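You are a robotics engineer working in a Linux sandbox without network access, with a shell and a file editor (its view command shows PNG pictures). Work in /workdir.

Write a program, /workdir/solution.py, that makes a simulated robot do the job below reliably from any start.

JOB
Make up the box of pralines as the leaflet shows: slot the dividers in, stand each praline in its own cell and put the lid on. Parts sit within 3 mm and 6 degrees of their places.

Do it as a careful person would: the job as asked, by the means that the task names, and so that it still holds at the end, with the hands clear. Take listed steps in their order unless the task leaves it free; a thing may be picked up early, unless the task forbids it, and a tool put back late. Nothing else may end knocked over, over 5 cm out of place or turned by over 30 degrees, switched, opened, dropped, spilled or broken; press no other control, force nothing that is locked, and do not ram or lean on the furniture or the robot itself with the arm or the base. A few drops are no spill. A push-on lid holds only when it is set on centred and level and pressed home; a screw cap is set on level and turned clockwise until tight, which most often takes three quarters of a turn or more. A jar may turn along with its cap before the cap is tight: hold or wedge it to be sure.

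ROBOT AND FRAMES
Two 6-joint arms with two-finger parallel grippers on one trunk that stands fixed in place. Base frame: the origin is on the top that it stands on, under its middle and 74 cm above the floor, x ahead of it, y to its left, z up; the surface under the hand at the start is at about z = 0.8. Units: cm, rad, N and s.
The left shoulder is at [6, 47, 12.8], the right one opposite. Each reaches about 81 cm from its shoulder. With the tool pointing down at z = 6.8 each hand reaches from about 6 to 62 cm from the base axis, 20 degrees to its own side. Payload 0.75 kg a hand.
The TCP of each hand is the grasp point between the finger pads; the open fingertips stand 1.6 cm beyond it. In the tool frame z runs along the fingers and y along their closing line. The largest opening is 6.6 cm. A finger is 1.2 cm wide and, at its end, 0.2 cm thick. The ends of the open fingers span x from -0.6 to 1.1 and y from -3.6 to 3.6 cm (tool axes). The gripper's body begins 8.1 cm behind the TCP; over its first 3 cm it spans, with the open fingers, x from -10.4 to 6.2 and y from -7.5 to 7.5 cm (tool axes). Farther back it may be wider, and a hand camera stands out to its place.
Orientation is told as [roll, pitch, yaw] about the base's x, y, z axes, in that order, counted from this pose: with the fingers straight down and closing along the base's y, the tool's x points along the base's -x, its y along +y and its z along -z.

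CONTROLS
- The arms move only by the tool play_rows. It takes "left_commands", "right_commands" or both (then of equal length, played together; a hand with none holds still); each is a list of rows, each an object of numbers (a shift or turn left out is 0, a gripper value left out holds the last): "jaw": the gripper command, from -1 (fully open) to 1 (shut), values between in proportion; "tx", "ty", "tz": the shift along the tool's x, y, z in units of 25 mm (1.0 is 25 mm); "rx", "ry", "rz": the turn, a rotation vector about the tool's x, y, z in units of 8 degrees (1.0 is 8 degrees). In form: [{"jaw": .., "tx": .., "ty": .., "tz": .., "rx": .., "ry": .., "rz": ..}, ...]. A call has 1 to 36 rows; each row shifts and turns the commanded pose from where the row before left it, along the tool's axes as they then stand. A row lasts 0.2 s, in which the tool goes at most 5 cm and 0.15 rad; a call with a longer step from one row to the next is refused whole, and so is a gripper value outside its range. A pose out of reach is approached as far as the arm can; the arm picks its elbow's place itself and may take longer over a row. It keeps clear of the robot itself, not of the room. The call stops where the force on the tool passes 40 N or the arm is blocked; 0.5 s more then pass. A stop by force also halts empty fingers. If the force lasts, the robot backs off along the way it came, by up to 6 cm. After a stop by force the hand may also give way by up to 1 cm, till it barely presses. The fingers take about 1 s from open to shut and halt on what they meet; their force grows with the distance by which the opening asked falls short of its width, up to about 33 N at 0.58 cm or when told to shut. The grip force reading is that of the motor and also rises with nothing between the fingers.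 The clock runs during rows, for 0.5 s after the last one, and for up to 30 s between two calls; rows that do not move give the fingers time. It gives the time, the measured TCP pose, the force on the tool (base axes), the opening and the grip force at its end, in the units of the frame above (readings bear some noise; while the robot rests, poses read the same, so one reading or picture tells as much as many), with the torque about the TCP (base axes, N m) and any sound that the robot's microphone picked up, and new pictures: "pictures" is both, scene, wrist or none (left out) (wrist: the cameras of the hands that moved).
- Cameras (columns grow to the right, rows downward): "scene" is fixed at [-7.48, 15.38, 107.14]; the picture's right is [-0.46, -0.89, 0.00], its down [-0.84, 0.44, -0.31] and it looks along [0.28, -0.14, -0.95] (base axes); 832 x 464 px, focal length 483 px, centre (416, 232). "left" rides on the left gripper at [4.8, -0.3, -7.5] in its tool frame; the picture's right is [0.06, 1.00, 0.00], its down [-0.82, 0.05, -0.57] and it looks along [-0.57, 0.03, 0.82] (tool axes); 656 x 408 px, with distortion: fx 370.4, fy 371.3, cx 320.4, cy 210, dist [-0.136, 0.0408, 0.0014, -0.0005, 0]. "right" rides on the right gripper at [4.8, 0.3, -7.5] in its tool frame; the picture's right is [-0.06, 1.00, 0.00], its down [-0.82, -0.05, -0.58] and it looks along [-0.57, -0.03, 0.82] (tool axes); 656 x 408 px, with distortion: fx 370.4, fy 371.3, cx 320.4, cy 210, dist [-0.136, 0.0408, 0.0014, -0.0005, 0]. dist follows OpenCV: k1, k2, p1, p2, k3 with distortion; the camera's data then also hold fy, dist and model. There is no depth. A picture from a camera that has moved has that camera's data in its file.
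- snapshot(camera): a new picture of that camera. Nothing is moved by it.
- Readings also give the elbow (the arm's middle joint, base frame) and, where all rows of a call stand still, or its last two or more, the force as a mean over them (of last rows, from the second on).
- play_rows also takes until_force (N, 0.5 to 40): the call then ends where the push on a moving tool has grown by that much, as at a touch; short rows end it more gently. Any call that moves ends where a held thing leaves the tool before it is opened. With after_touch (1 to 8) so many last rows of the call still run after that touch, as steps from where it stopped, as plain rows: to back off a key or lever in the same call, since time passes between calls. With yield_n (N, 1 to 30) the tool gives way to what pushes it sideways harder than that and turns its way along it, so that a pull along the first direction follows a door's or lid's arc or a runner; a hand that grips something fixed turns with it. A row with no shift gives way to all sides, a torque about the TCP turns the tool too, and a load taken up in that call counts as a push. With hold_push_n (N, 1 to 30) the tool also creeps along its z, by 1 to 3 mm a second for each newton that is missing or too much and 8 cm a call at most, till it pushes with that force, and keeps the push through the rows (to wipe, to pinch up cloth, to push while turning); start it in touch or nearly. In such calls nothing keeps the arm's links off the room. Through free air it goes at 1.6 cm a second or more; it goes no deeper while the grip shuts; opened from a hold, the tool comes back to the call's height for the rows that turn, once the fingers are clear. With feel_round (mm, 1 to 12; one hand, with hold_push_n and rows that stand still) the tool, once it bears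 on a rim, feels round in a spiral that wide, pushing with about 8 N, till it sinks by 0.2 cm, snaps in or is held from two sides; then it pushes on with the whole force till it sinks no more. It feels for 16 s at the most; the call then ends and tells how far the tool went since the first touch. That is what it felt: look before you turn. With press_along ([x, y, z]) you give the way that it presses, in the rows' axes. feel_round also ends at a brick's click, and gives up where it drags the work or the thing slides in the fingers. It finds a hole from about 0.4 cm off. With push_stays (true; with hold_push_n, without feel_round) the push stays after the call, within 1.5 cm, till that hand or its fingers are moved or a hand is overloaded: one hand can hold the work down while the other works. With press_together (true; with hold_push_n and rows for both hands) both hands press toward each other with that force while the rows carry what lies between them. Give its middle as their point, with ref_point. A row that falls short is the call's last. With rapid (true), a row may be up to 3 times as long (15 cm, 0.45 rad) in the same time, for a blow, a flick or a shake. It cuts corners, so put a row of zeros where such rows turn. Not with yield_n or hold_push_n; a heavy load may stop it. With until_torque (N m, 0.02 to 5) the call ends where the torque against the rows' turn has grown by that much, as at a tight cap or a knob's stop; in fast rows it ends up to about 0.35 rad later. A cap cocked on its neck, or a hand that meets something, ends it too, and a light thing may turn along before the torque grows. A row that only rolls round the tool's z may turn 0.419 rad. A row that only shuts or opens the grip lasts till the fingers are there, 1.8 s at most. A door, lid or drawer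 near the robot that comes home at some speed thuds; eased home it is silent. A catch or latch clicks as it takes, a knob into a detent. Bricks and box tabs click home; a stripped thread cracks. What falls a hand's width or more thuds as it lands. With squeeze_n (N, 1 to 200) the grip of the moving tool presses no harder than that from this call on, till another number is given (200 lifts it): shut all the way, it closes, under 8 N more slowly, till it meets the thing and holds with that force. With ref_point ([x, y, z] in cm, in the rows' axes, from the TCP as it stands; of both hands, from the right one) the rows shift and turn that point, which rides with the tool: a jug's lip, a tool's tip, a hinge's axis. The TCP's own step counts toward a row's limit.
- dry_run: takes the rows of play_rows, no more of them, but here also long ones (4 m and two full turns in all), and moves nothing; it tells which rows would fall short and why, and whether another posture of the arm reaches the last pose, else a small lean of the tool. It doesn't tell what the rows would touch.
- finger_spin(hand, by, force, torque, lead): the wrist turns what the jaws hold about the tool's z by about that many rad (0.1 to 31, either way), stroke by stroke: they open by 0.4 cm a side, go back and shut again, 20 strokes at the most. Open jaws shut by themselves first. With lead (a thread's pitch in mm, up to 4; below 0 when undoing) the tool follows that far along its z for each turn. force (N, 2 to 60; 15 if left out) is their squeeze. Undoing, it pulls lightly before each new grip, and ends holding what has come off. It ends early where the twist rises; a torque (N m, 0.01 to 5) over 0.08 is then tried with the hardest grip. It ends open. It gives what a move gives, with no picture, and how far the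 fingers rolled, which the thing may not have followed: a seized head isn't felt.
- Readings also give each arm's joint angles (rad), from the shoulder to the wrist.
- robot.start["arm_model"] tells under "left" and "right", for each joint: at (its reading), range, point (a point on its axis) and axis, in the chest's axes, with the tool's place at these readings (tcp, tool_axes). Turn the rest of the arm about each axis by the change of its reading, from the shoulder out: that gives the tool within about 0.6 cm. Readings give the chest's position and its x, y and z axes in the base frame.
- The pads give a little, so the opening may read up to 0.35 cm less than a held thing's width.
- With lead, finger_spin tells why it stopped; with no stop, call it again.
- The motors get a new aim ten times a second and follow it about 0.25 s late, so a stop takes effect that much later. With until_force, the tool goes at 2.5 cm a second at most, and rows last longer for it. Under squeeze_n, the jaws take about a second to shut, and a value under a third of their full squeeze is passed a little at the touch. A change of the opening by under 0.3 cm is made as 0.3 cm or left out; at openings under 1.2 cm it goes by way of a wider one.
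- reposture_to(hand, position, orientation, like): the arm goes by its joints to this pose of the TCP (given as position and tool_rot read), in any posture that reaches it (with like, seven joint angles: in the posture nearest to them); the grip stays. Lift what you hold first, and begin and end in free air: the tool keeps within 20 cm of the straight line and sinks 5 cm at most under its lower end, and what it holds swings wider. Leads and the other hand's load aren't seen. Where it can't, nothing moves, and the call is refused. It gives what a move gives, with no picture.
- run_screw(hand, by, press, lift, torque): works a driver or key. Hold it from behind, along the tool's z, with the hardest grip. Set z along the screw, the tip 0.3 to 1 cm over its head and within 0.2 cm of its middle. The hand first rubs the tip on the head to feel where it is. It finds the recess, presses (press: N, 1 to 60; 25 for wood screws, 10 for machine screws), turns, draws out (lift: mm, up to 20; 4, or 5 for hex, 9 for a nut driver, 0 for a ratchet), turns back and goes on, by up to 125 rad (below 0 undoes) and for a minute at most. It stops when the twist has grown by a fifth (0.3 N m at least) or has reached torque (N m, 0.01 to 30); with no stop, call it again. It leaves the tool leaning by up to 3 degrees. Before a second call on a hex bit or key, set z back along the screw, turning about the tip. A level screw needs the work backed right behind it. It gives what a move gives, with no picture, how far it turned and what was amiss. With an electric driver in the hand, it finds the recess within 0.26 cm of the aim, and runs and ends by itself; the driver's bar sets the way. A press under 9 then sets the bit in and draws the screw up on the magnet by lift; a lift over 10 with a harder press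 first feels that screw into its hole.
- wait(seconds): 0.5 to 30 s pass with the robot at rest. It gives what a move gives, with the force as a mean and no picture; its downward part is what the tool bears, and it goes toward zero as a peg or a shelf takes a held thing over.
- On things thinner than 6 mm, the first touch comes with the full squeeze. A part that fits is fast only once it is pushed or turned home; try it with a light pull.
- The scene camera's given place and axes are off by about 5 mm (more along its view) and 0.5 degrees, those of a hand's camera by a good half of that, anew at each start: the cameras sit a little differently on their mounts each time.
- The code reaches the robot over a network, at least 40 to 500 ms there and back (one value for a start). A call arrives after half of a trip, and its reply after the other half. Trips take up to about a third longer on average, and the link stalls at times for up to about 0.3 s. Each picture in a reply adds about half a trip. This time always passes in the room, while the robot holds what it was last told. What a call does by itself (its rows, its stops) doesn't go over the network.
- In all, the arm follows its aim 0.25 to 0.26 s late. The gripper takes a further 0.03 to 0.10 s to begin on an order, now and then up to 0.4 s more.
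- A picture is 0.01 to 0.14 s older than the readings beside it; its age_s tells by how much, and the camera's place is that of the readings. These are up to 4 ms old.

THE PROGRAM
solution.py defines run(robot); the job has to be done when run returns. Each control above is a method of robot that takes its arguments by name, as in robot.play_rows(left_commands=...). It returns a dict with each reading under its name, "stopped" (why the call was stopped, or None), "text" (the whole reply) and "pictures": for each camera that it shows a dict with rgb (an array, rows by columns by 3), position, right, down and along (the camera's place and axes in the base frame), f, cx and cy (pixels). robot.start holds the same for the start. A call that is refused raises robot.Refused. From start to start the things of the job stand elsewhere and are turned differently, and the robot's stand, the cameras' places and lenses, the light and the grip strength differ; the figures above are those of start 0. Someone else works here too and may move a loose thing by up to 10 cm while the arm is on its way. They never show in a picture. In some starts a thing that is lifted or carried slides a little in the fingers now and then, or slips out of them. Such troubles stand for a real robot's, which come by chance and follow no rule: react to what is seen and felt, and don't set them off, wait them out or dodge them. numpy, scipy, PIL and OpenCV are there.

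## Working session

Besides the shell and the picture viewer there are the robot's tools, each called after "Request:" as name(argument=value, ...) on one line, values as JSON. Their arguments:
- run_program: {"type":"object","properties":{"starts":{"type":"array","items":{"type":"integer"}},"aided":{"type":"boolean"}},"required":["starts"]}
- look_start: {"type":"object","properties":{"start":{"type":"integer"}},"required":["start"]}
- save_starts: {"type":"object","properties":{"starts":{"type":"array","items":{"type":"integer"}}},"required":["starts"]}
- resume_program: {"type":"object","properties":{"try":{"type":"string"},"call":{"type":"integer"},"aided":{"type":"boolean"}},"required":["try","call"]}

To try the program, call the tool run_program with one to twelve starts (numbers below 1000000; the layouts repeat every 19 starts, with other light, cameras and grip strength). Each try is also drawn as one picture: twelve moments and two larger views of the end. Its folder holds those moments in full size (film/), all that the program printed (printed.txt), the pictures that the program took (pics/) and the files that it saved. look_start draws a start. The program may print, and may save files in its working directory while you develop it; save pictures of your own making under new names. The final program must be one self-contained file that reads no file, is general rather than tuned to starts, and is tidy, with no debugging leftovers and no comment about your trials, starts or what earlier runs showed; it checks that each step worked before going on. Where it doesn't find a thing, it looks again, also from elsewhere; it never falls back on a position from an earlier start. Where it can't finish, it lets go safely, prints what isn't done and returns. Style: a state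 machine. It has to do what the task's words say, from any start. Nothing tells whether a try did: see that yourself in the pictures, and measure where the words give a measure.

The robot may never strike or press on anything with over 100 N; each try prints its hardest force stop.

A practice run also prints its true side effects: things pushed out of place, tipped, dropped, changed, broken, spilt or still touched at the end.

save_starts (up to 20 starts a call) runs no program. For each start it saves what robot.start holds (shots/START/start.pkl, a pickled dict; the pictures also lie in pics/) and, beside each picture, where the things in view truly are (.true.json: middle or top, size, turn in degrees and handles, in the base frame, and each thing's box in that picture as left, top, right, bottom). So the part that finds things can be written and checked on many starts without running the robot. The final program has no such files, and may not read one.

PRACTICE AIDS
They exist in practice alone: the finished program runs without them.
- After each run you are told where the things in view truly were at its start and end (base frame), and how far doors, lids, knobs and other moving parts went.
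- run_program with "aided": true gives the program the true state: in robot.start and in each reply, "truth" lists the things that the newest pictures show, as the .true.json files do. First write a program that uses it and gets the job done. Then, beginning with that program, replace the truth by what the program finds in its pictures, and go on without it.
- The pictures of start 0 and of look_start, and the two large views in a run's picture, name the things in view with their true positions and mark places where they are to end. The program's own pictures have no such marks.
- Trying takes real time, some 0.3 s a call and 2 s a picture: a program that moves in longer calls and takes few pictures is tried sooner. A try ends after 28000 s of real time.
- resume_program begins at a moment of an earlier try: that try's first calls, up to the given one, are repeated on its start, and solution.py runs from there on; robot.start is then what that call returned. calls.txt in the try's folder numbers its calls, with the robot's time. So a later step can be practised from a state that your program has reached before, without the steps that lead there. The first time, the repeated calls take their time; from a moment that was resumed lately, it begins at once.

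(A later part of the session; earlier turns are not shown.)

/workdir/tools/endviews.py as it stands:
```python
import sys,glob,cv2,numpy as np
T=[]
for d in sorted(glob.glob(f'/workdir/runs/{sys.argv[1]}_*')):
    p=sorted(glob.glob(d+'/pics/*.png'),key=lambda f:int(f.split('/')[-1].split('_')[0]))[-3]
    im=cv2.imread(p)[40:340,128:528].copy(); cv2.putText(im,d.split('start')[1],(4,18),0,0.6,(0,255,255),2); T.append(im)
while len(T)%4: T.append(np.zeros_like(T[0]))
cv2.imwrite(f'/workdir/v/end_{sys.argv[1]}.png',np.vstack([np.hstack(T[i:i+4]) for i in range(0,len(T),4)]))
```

View /workdir/v/end_054.png

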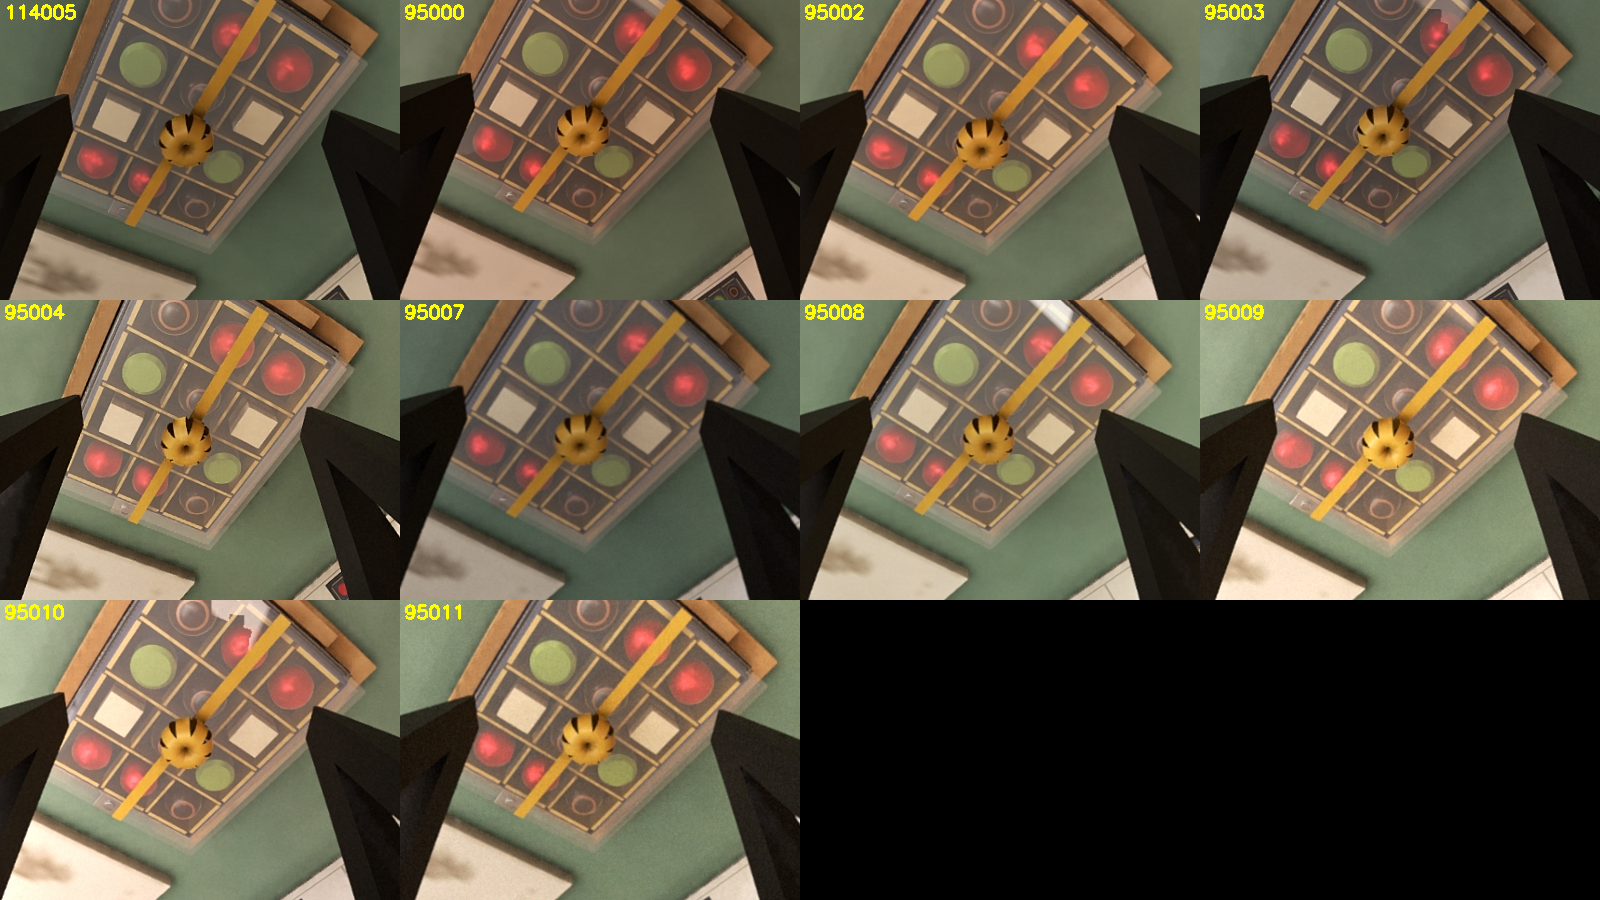

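Request:
run_program(starts=[133001,133004,133005,133006,133012,133013,133014,133015,133016,133017])

```text
start 133001: the program ran to its end; ended at 1902 s after 711 calls; force stops 0; side effects: none; picture: runs/058_start133001/film.png
truly, at the start (base frame, cm): long divider middle [10.9, 26.0, 1.7], turned -90.0 degrees; long divider middle [13.7, 26.0, 1.7], turned -90.0 degrees; short divider middle [16.5, 26.0, 1.7], turned -90.0 degrees; short divider middle [19.3, 26.0, 1.7], turned -90.0 degrees; short divider middle [22.1, 26.0, 1.7], turned -90.0 degrees; dark praline middle [36.3, -1.3, 1.2], turned -9.0 degrees; dark praline middle [6.1, -9.8, 1.2], turned 120.0 degrees; dark praline middle [24.8, -22.0, 2.6], turned 162.0 degrees; dark praline middle [35.2, -40.3, 1.2], turned -82.0 degrees; cherry praline middle [17.0, -34.1, 2.7], turned -167.0 degrees; cherry praline middle [39.0, -7.0, 1.3], turned -176.0 degrees; cherry praline middle [9.2, -28.2, 1.3], turned -84.0 degrees; cherry praline middle [33.6, -17.7, 1.3], turned 120.0 degrees; pistachio praline middle [39.1, -23.4, 1.2], turned 131.0 degrees; pistachio praline middle [6.8, -16.7, 1.2], turned 10.0 degrees; layered praline middle [1.8, -23.1, 1.2], turned -84.0 degrees
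truly, at the end (base frame, cm): long divider middle [22.9, -0.1, 2.1], turned -90.0 degrees; long divider middle [18.9, -0.1, 2.1], turned -90.0 degrees; short divider middle [20.9, -4.0, 2.1], turned 0.0 degrees; short divider middle [20.9, 0.0, 2.1], turned 0.0 degrees; short divider middle [20.9, 3.9, 2.1], turned 0.0 degrees; dark praline middle [16.9, 5.8, 2.4], turned -1.0 degrees; dark praline middle [20.9, 2.0, 2.4], turned -149.0 degrees; dark praline middle [25.0, -6.1, 2.4], turned 155.0 degrees; dark praline middle [21.0, -2.0, 2.4], turned -58.0 degrees; cherry praline middle [21.0, 5.8, 2.5], turned 180.0 degrees; cherry praline middle [25.0, 5.8, 2.5], turned 58.0 degrees; cherry praline middle [20.8, -6.0, 2.5], turned 155.0 degrees; cherry praline middle [17.0, -6.1, 2.5], turned 42.0 degrees; pistachio praline middle [25.1, -2.1, 2.4], turned 146.0 degrees; pistachio praline middle [16.9, 1.9, 2.4], turned 126.0 degrees; layered praline middle [24.9, 1.9, 2.4], turned 90.0 degrees
Setback: the divider did not go into its slots
Setback: the divider did not go into its slots
Setback: the cherry praline is not where it was
The box is made up.

start 133004: the program ran to its end; ended at 1453 s after 601 calls; force stops 0; side effects: none; picture: runs/058_start133004/film.png
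truly, at the start (base frame, cm): long divider middle [15.9, 31.0, 1.7], turned -90.0 degrees; long divider middle [18.7, 31.0, 1.7], turned -90.0 degrees; short divider middle [21.5, 31.0, 1.7], turned -90.0 degrees; short divider middle [24.3, 31.0, 1.7], turned -90.0 degrees; short divider middle [27.1, 31.0, 1.7], turned -90.0 degrees; dark praline middle [7.9, 9.6, 1.2], turned -117.0 degrees; dark praline middle [29.0, -15.0, 2.6], turned 153.0 degrees; dark praline middle [6.1, -11.7, 1.2], turned -50.0 degrees; dark praline middle [21.9, -18.4, 2.6], turned 150.0 degrees; cherry praline middle [43.8, -25.0, 1.3], turned -77.0 degrees; cherry praline middle [38.2, 3.3, 1.3], turned 161.0 degrees; cherry praline middle [23.9, -41.5, 1.3], turned 25.0 degrees; cherry praline middle [9.5, -18.7, 1.3], turned -147.0 degrees; pistachio praline middle [13.4, 2.9, 1.2], turned 33.0 degrees; pistachio praline middle [37.4, 10.0, 1.2], turned -142.0 degrees; layered praline middle [27.7, -9.1, 1.2], turned 113.0 degrees
truly, at the end (base frame, cm): long divider middle [28.1, 5.1, 2.1], turned -90.0 degrees; long divider middle [24.0, 5.1, 2.1], turned -90.0 degrees; short divider middle [26.0, 1.1, 2.1], turned 0.0 degrees; short divider middle [26.0, 5.0, 2.1], turned 0.0 degrees; short divider middle [26.0, 9.0, 2.1], turned 0.0 degrees; dark praline middle [22.1, 11.1, 2.4], turned -120.0 degrees; dark praline middle [30.1, -0.9, 2.4], turned 125.0 degrees; dark praline middle [26.1, 3.0, 2.4], turned -36.0 degrees; dark praline middle [26.0, 7.2, 2.4], turned 129.0 degrees; cherry praline middle [26.0, -1.0, 2.5], turned -17.0 degrees; cherry praline middle [30.0, 11.1, 2.5], turned 131.0 degrees; cherry praline middle [22.0, -1.0, 2.5], turned 58.0 degrees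; cherry praline middle [25.9, 11.1, 2.5], turned 167.0 degrees; pistachio praline middle [22.1, 7.0, 2.4], turned 48.0 degrees; pistachio praline middle [30.2, 3.0, 2.4], turned -158.0 degrees; layered praline middle [22.2, 3.0, 2.4], turned -90.0 degrees
Setback: the dark praline has moved
Setback: the dark praline is not where it was
The box is made up.

start 133005: the program ran to its end; ended at 1311 s after 605 calls; force stops 0; side effects: none; picture: runs/058_start133005/film.png
truly, at the start (base frame, cm): long divider middle [20.9, 21.0, 1.7], turned -90.0 degrees; long divider middle [23.7, 21.0, 1.7], turned -90.0 degrees; short divider middle [26.5, 21.0, 1.7], turned -90.0 degrees; short divider middle [29.3, 21.0, 1.7], turned -90.0 degrees; short divider middle [32.1, 21.0, 1.7], turned -90.0 degrees; dark praline middle [33.0, -33.9, 2.6], turned 144.0 degrees; dark praline middle [49.4, -21.5, 1.2], turned 129.0 degrees; dark praline middle [38.7, -50.4, 1.2], turned -10.0 degrees; dark praline middle [43.7, -24.3, 1.2], turned 51.0 degrees; cherry praline middle [45.7, -43.5, 1.3], turned -121.0 degrees; cherry praline middle [26.3, -49.3, 1.3], turned 65.0 degrees; cherry praline middle [26.7, -28.8, 2.7], turned 169.0 degrees; cherry praline middle [34.1, -26.1, 2.7], turned 69.0 degrees; pistachio praline middle [18.1, -28.9, 1.2], turned -99.0 degrees; pistachio praline middle [50.3, -10.5, 1.2], turned 175.0 degrees; layered praline middle [32.7, -52.0, 1.2], turned 80.0 degrees
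truly, at the end (base frame, cm): long divider middle [33.1, -5.1, 2.1], turned -90.0 degrees; long divider middle [29.1, -5.1, 2.1], turned -90.0 degrees; short divider middle [31.1, -9.1, 2.1], turned 0.0 degrees; short divider middle [31.1, -5.1, 2.1], turned 0.0 degrees; short divider middle [31.1, -1.1, 2.1], turned 0.0 degrees; dark praline middle [35.0, -11.2, 2.4], turned 160.0 degrees; dark praline middle [27.1, 0.9, 2.4], turned 174.0 degrees; dark praline middle [31.1, -3.1, 2.4], turned 33.0 degrees; dark praline middle [31.1, -7.0, 2.4], turned 80.0 degrees; cherry praline middle [31.0, 0.9, 2.5], turned -76.0 degrees; cherry praline middle [35.1, 0.8, 2.5], turned -176.0 degrees; cherry praline middle [27.1, -11.1, 2.5], turned 171.0 degrees; cherry praline middle [31.1, -11.1, 2.5], turned 80.0 degrees; pistachio praline middle [27.1, -3.0, 2.4], turned -82.0 degrees; pistachio praline middle [35.1, -7.1, 2.4], turned 67.0 degrees; layered praline middle [35.1, -3.1, 2.4], turned 180.0 degrees
The box is made up.

start 133006: the program ran to its end; ended at 1466 s after 656 calls; force stops 0; side effects: none; picture: runs/058_start133006/film.png
truly, at the start (base frame, cm): long divider middle [10.9, 26.0, 1.7], turned -90.0 degrees; long divider middle [13.7, 26.0, 1.7], turned -90.0 degrees; short divider middle [16.5, 26.0, 1.7], turned -90.0 degrees; short divider middle [19.3, 26.0, 1.7], turned -90.0 degrees; short divider middle [22.1, 26.0, 1.7], turned -90.0 degrees; dark praline middle [35.9, 2.3, 1.2], turned -173.0 degrees; dark praline middle [2.4, -22.4, 1.2], turned 40.0 degrees; dark praline middle [7.4, -10.9, 1.2], turned -153.0 degrees; dark praline middle [17.4, -15.1, 1.4], turned 0.0 degrees; cherry praline middle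 [24.3, -47.8, 1.3], turned 55.0 degrees; cherry praline middle [32.4, -40.7, 1.3], turned -16.0 degrees; cherry praline middle [39.3, -21.3, 1.3], turned 105.0 degrees; cherry praline middle [25.4, -28.9, 2.7], turned 44.0 degrees; pistachio praline middle [30.3, -13.8, 1.2], turned 119.0 degrees; pistachio praline middle [33.3, -25.8, 1.4], turned 90.0 degrees; layered praline middle [17.9, -31.1, 2.6], turned 165.0 degrees
truly, at the end (base frame, cm): long divider middle [23.0, 0.0, 2.1], turned -90.0 degrees; long divider middle [19.0, -0.1, 2.1], turned -90.0 degrees; short divider middle [21.0, -4.1, 2.1], turned 0.0 degrees; short divider middle [21.0, 0.0, 2.1], turned 0.0 degrees; short divider middle [21.0, 4.0, 2.1], turned 0.0 degrees; dark praline middle [25.2, -6.1, 2.4], turned 95.0 degrees; dark praline middle [17.0, 6.0, 2.4], turned 29.0 degrees; dark praline middle [21.1, -2.0, 2.4], turned -147.0 degrees; dark praline middle [21.1, 2.0, 2.4], turned 31.0 degrees; cherry praline middle [20.9, 6.0, 2.5], turned 99.0 degrees; cherry praline middle [25.0, 6.1, 2.5], turned -60.0 degrees; cherry praline middle [21.0, -6.1, 2.5], turned 131.0 degrees; cherry praline middle [17.0, -6.2, 2.5], turned 44.0 degrees; pistachio praline middle [25.1, -1.9, 2.4], turned 112.0 degrees; pistachio praline middle [17.1, 2.1, 2.4], turned 146.0 degrees; layered praline middle [16.9, -2.1, 2.4], turned -180.0 degrees
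Setback: the divider did not go into its slots
Setback: the dark praline is not where it was
The box is made up.

start 133012: the program ran to its end; ended at 1736 s after 654 calls; force stops 1, the hardest at 40 N; side effects: none; picture: runs/058_start133012/film.png
truly, at the start (base frame, cm): long divider middle [20.9, 36.0, 1.7], turned -90.0 degrees; long divider middle [23.7, 36.0, 1.7], turned -90.0 degrees; short divider middle [26.5, 36.0, 1.7], turned -90.0 degrees; short divider middle [29.3, 36.0, 1.7], turned -90.0 degrees; short divider middle [32.1, 36.0, 1.7], turned -90.0 degrees; dark praline middle [16.4, -29.3, 1.2], turned -166.0 degrees; dark praline middle [19.3, 14.5, 1.2], turned -95.0 degrees; dark praline middle [43.5, -31.6, 1.2], turned -105.0 degrees; dark praline middle [30.3, -19.9, 2.6], turned -174.0 degrees; cherry praline middle [24.4, -9.2, 2.7], turned -83.0 degrees; cherry praline middle [43.7, -5.0, 1.3], turned 177.0 degrees; cherry praline middle [13.3, -9.4, 1.3], turned -4.0 degrees; cherry praline middle [13.5, -16.5, 1.3], turned 90.0 degrees; pistachio praline middle [48.8, -16.8, 1.2], turned 12.0 degrees; pistachio praline middle [45.8, -23.6, 1.2], turned 158.0 degrees; layered praline middle [41.3, 2.9, 1.2], turned -53.0 degrees
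truly, at the end (base frame, cm): long divider middle [33.0, 9.9, 2.1], turned -90.0 degrees; long divider middle [29.0, 9.9, 2.1], turned -90.0 degrees; short divider middle [31.0, 6.0, 2.1], turned 0.0 degrees; short divider middle [31.0, 10.0, 2.1], turned 0.0 degrees; short divider middle [31.0, 13.9, 2.1], turned 0.0 degrees; dark praline middle [35.0, 3.9, 2.4], turned 178.0 degrees; dark praline middle [27.0, 15.9, 2.4], turned -61.0 degrees; dark praline middle [31.0, 11.9, 2.4], turned -30.0 degrees; dark praline middle [31.0, 8.0, 2.4], turned -173.0 degrees; cherry praline middle [27.0, 3.8, 2.5], turned -174.0 degrees; cherry praline middle [31.1, 15.8, 2.5], turned -150.0 degrees; cherry praline middle [31.1, 3.8, 2.5], turned -36.0 degrees; cherry praline middle [35.0, 16.0, 2.5], turned 130.0 degrees; pistachio praline middle [27.0, 11.9, 2.4], turned 20.0 degrees; pistachio praline middle [35.2, 7.9, 2.4], turned 168.0 degrees; layered praline middle [35.0, 11.7, 2.4], turned -180.0 degrees
Setback: the left arm was stopped: stopped in row 1 (left hand): the force on the tool passed its limit at 40 N (the readings are from after the stop); the commanded pose is now the measured one
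Setback: the divider did not go into its slots
Setback: the dark praline has moved
Setback: the lid has slid in the fingers
The box is made up.

start 133013: the program ran to its end; ended at 1539 s after 691 calls; force stops 0; side effects: none; picture: runs/058_start133013/film.png
truly, at the start (base frame, cm): long divider middle [20.9, 36.0, 1.7], turned -90.0 degrees; long divider middle [23.7, 36.0, 1.7], turned -90.0 degrees; short divider middle [26.5, 36.0, 1.7], turned -90.0 degrees; short divider middle [29.3, 36.0, 1.7], turned -90.0 degrees; short divider middle [32.1, 36.0, 1.7], turned -90.0 degrees; dark praline middle [47.3, -1.9, 1.2], turned -38.0 degrees; dark praline middle [48.7, -8.4, 1.2], turned 10.0 degrees; dark praline middle [24.5, -33.8, 1.2], turned -109.0 degrees; dark praline middle [18.6, -14.4, 1.2], turned -40.0 degrees; cherry praline middle [16.3, 18.2, 1.3], turned -86.0 degrees; cherry praline middle [49.4, 10.4, 1.3], turned -147.0 degrees; cherry praline middle [37.7, -14.6, 2.7], turned -137.0 degrees; cherry praline middle [43.4, -24.3, 1.3], turned -90.0 degrees; pistachio praline middle [18.9, -26.0, 1.2], turned -158.0 degrees; pistachio praline middle [16.9, -6.4, 1.2], turned 124.0 degrees; layered praline middle [26.3, -12.6, 2.6], turned -11.0 degrees
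truly, at the end (base frame, cm): long divider middle [32.9, 10.0, 2.1], turned -90.0 degrees; long divider middle [29.0, 10.0, 2.1], turned -90.0 degrees; short divider middle [31.0, 6.0, 2.1], turned 0.0 degrees; short divider middle [31.0, 10.0, 2.1], turned 0.0 degrees; short divider middle [30.9, 14.0, 2.1], turned 0.0 degrees; dark praline middle [27.0, 16.1, 2.4], turned -38.0 degrees; dark praline middle [31.0, 8.1, 2.4], turned 45.0 degrees; dark praline middle [31.1, 11.8, 2.4], turned -120.0 degrees; dark praline middle [35.1, 4.1, 2.4], turned -8.0 degrees; cherry praline middle [35.0, 16.0, 2.5], turned -59.0 degrees; cherry praline middle [31.0, 16.1, 2.5], turned 167.0 degrees; cherry praline middle [26.9, 3.9, 2.5], turned -139.0 degrees; cherry praline middle [31.0, 3.9, 2.5], turned -169.0 degrees; pistachio praline middle [35.0, 8.1, 2.4], turned -121.0 degrees; pistachio praline middle [27.0, 12.0, 2.4], turned 150.0 degrees; layered praline middle [35.0, 11.9, 2.4], turned 90.0 degrees
The box is made up.

start 133014: the program ran to its end; ended at 1693 s after 715 calls; force stops 0; side effects: none; picture: runs/058_start133014/film.png
truly, at the start (base frame, cm): long divider middle [20.9, 36.0, 1.7], turned -90.0 degrees; long divider middle [23.7, 36.0, 1.7], turned -90.0 degrees; short divider middle [26.5, 36.0, 1.7], turned -90.0 degrees; short divider middle [29.3, 36.0, 1.7], turned -90.0 degrees; short divider middle [32.1, 36.0, 1.7], turned -90.0 degrees; dark praline middle [19.1, -29.1, 1.2], turned 28.0 degrees; dark praline middle [49.1, -8.7, 1.2], turned 131.0 degrees; dark praline middle [46.5, -23.6, 1.2], turned 32.0 degrees; dark praline middle [32.9, -25.2, 2.6], turned -127.0 degrees; cherry praline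 middle [46.8, -28.6, 1.3], turned -109.0 degrees; cherry praline middle [34.9, -12.1, 2.7], turned 173.0 degrees; cherry praline middle [16.5, -1.5, 1.3], turned 69.0 degrees; cherry praline middle [16.0, -21.9, 1.3], turned -116.0 degrees; pistachio praline middle [49.1, 6.0, 1.2], turned 54.0 degrees; pistachio praline middle [29.1, -35.2, 1.2], turned -25.0 degrees; layered praline middle [27.4, -17.4, 2.6], turned 33.0 degrees
truly, at the end (base frame, cm): long divider middle [33.0, 9.9, 2.1], turned -90.0 degrees; long divider middle [29.0, 9.9, 2.1], turned -90.0 degrees; short divider middle [30.9, 6.0, 2.1], turned 0.0 degrees; short divider middle [31.0, 10.0, 2.1], turned 0.0 degrees; short divider middle [31.0, 13.9, 2.1], turned 0.0 degrees; dark praline middle [31.0, 11.9, 2.4], turned 48.0 degrees; dark praline middle [27.0, 16.0, 2.4], turned 66.0 degrees; dark praline middle [34.9, 3.9, 2.4], turned 27.0 degrees; dark praline middle [31.0, 8.0, 2.4], turned -124.0 degrees; cherry praline middle [31.1, 16.1, 2.5], turned -38.0 degrees; cherry praline middle [30.9, 3.9, 2.5], turned -142.0 degrees; cherry praline middle [35.0, 16.0, 2.5], turned 100.0 degrees; cherry praline middle [26.9, 4.0, 2.5], turned -150.0 degrees; pistachio praline middle [27.0, 11.9, 2.4], turned 19.0 degrees; pistachio praline middle [35.1, 8.0, 2.4], turned -4.0 degrees; layered praline middle [26.9, 8.0, 2.4], turned 90.0 degrees
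Setback: the dark praline is not where it was
Setback: the cherry praline is not where it was
The box is made up.

start 133015: the program ran to its end; ended at 1691 s after 737 calls; force stops 0; side effects: none; picture: runs/058_start133015/film.png
truly, at the start (base frame, cm): long divider middle [20.9, 36.0, 1.7], turned -90.0 degrees; long divider middle [23.7, 36.0, 1.7], turned -90.0 degrees; short divider middle [26.5, 36.0, 1.7], turned -90.0 degrees; short divider middle [29.3, 36.0, 1.7], turned -90.0 degrees; short divider middle [32.1, 36.0, 1.7], turned -90.0 degrees; dark praline middle [18.5, -35.7, 1.2], turned 125.0 degrees; dark praline middle [38.4, -2.8, 1.2], turned 12.0 degrees; dark praline middle [30.5, -36.4, 1.2], turned -144.0 degrees; cherry praline middle [14.4, 0.6, 1.3], turned 39.0 degrees; cherry praline middle [47.4, -26.2, 1.3], turned 156.0 degrees; cherry praline middle [49.4, -0.2, 1.3], turned -46.0 degrees; cherry praline middle [26.0, -17.0, 2.7], turned -39.0 degrees; pistachio praline middle [19.5, -23.1, 1.2], turned -62.0 degrees; pistachio praline middle [47.3, -7.8, 1.2], turned 50.0 degrees; layered praline middle [30.7, -26.2, 2.6], turned -68.0 degrees; layered praline middle [33.8, -13.3, 2.6], turned -111.0 degrees
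truly, at the end (base frame, cm): long divider middle [33.0, 9.9, 2.1], turned -90.0 degrees; long divider middle [29.0, 9.9, 2.1], turned -90.0 degrees; short divider middle [31.0, 6.0, 2.1], turned 0.0 degrees; short divider middle [31.0, 10.0, 2.1], turned 0.0 degrees; short divider middle [30.9, 13.9, 2.1], turned 0.0 degrees; dark praline middle [30.9, 11.8, 2.4], turned 72.0 degrees; dark praline middle [35.0, 3.9, 2.4], turned 31.0 degrees; dark praline middle [26.9, 15.9, 2.4], turned 27.0 degrees; dark praline middle [30.8, 7.9, 2.4], turned -122.0 degrees; cherry praline middle [34.9, 15.9, 2.5], turned 71.0 degrees; cherry praline middle [31.0, 16.0, 2.5], turned -145.0 degrees; cherry praline middle [31.0, 4.0, 2.5], turned -31.0 degrees; cherry praline middle [26.8, 3.8, 2.5], turned -28.0 degrees; pistachio praline middle [27.0, 11.8, 2.4], turned -12.0 degrees; pistachio praline middle [35.0, 7.9, 2.4], turned 48.0 degrees; layered praline middle [35.0, 11.9, 2.4], turned -180.0 degrees
Setback: the left arm was stopped: stopped in row 6 (left hand): the held thing left the tool; the commanded pose is now the measured one
Setback: the fingers do not hold the dark praline
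The box is made up.

start 133016: the program ran to its end; ended at 1300 s after 575 calls; force stops 0; side effects: none; picture: runs/058_start133016/film.png
truly, at the start (base frame, cm): long divider middle [20.9, 36.0, 1.7], turned -90.0 degrees; long divider middle [23.7, 36.0, 1.7], turned -90.0 degrees; short divider middle [26.5, 36.0, 1.7], turned -90.0 degrees; short divider middle [29.3, 36.0, 1.7], turned -90.0 degrees; short divider middle [32.1, 36.0, 1.7], turned -90.0 degrees; dark praline middle [45.0, -29.4, 1.2], turned -94.0 degrees; dark praline middle [17.4, -32.4, 1.2], turned 73.0 degrees; dark praline middle [14.0, -11.3, 1.2], turned -174.0 degrees; cherry praline middle [33.8, -26.2, 2.7], turned 31.0 degrees; cherry praline middle [13.1, 4.2, 1.3], turned -3.0 degrees; cherry praline middle [36.6, -13.9, 2.7], turned 20.0 degrees; pistachio praline middle [46.1, 14.7, 1.2], turned -86.0 degrees; pistachio praline middle [27.8, -17.0, 2.6], turned 123.0 degrees; layered praline middle [23.9, -35.1, 1.2], turned 100.0 degrees; layered praline middle [34.2, -34.9, 1.2], turned -142.0 degrees; clear box lid middle [51.5, 38.4, 2.7], turned -19.0 degrees
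truly, at the end (base frame, cm): long divider middle [33.0, 9.9, 2.1], turned -90.0 degrees; long divider middle [29.0, 9.9, 2.1], turned -90.0 degrees; short divider middle [30.9, 6.0, 2.1], turned 0.0 degrees; short divider middle [30.9, 9.9, 2.1], turned 0.0 degrees; short divider middle [31.0, 14.0, 2.1], turned 0.0 degrees; dark praline middle [27.1, 15.9, 2.4], turned 27.0 degrees; dark praline middle [31.1, 8.0, 2.4], turned -68.0 degrees; dark praline middle [35.2, 4.0, 2.4], turned 39.0 degrees; dark praline middle [31.0, 11.8, 2.4], turned -131.0 degrees; cherry praline middle [31.0, 3.8, 2.5], turned 39.0 degrees; cherry praline middle [31.0, 16.1, 2.5], turned 27.0 degrees; cherry praline middle [34.9, 15.9, 2.5], turned 55.0 degrees; cherry praline middle [26.9, 3.8, 2.5], turned 24.0 degrees; pistachio praline middle [27.1, 11.9, 2.4], turned -123.0 degrees; pistachio praline middle [35.0, 7.9, 2.4], turned 57.0 degrees; layered praline middle [35.1, 11.8, 2.4], turned 90.0 degrees
The box is made up.

start 133017: the program ran to its end; ended at 1753 s after 813 calls; force stops 0; side effects: none; picture: runs/058_start133017/film.png
truly, at the start (base frame, cm): long divider middle [20.9, 21.0, 1.7], turned -90.0 degrees; long divider middle [23.7, 21.0, 1.7], turned -90.0 degrees; short divider middle [26.5, 21.0, 1.7], turned -90.0 degrees; short divider middle [29.3, 21.0, 1.7], turned -90.0 degrees; short divider middle [32.1, 21.0, 1.7], turned -90.0 degrees; dark praline middle [19.0, -22.2, 1.2], turned 19.0 degrees; dark praline middle [34.8, -48.7, 1.2], turned 77.0 degrees; dark praline middle [43.3, -50.9, 1.2], turned -57.0 degrees; dark praline middle [46.1, -42.0, 1.2], turned 8.0 degrees; cherry praline middle [11.8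, -21.4, 1.3], turned -111.0 degrees; cherry praline middle [42.2, -18.4, 1.3], turned 144.0 degrees; cherry praline middle [23.9, -51.5, 1.3], turned -30.0 degrees; cherry praline middle [40.9, -40.5, 2.7], turned 50.0 degrees; pistachio praline middle [18.1, -35.3, 1.2], turned 41.0 degrees; pistachio praline middle [19.5, -15.4, 1.2], turned -32.0 degrees; layered praline middle [34.5, -30.1, 2.6], turned 103.0 degrees
truly, at the end (base frame, cm): long divider middle [33.0, -5.0, 2.1], turned -90.0 degrees; long divider middle [29.0, -5.0, 2.1], turned -90.0 degrees; short divider middle [31.0, -9.1, 2.1], turned 0.0 degrees; short divider middle [31.0, -5.0, 2.1], turned 0.0 degrees; short divider middle [31.0, -1.0, 2.1], turned 0.0 degrees; dark praline middle [31.1, -2.9, 2.4], turned 60.0 degrees; dark praline middle [27.0, 0.9, 2.4], turned 43.0 degrees; dark praline middle [35.0, -10.9, 2.4], turned -1.0 degrees; dark praline middle [31.0, -7.0, 2.4], turned 53.0 degrees; cherry praline middle [31.1, -11.2, 2.5], turned -141.0 degrees; cherry praline middle [26.9, -11.2, 2.5], turned 174.0 degrees; cherry praline middle [30.9, 0.9, 2.5], turned 30.0 degrees; cherry praline middle [35.0, 1.0, 2.5], turned 81.0 degrees; pistachio praline middle [26.9, -2.9, 2.4], turned 55.0 degrees; pistachio praline middle [35.1, -6.9, 2.4], turned -50.0 degrees; layered praline middle [27.1, -7.1, 2.4], turned 180.0 degrees
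Setback: the divider did not go into its slots
Setback: the divider did not go into its slots
Setback: the divider did not go into its slots
Setback: the divider did not go into its slots
Setback: the divider did not go into its slots
Setback: the divider did not go into its slots
Setback: the divider did not go into its slots
Setback: the divider did not go into its slots
Setback: the divider did not go into its slots
Setback: the divider did not go into its slots
Setback: the divider did not go into its slots
Setback: the divider did not go into its slots
Setback: the divider did not go into its slots
Setback: the divider did not go into its slots
Setback: the divider did not go into its slots
The box is made up.
```

```bash
cd /workdir && python tools/endviews.py 058; ls runs/058_start133017 runs/058_start133017/pics | head -40; wc -l runs/058_start133017/calls.txt; ls src src_053 tools; wc -l src/*
```

```text
runs/058_start133017:
calls.txt
film
film.png
pics
printed.txt
solution.py

runs/058_start133017/pics:
000_left.json
000_left.png
000_right.json
000_right.png
000_scene.json
000_scene.png
002_left.json
002_left.png
005_left.json
005_left.png
009_right.json
009_right.png
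011_right.json
011_right.png
013_scene.json
013_scene.png
015_right.json
015_right.png
018_right.json
018_right.png
021_right.json
021_right.png
024_right.json
024_right.png
026_right.json
026_right.png
030_left.json
030_left.png
033_left.json
033_left.png
036_left.json
813 runs/058_start133017/calls.txt
src:
10_geometry.py
15_debug.py
20_picture.py
30_shapes.py
35_pralines.py
40_arm.py
50_calibration.py
60_room.py
70_planning.py
90_job.py

src_053:
10_geometry.py
15_debug.py
20_picture.py
30_shapes.py
35_pralines.py
40_arm.py
50_calibration.py
60_room.py
70_planning.py
90_job.py

tools:
appr.py
cells.py
centr.py
centr2.py
centr3.py
ch.py
crop.py
crops.py
dev.py
divlog.py
divside.py
ed.py
ends.py
endviews.py
full.py
kin.py
lib0.py
lint.py
logs.py
meas.py
mont.py
paths.py
peeks.py
plot.py
pral.py
puts.py
relax.py
slots.py
spots.py
t53.py
t54.py
tr.py
trial_slip.py
trials.py
truth5354.py
vis.py
   102 src/10_geometry.py
    58 src/15_debug.py
   201 src/20_picture.py
   216 src/30_shapes.py
   281 src/35_pralines.py
   282 src/40_arm.py
    45 src/50_calibration.py
   169 src/60_room.py
   157 src/70_planning.py
   663 src/90_job.py
  2174 total
```

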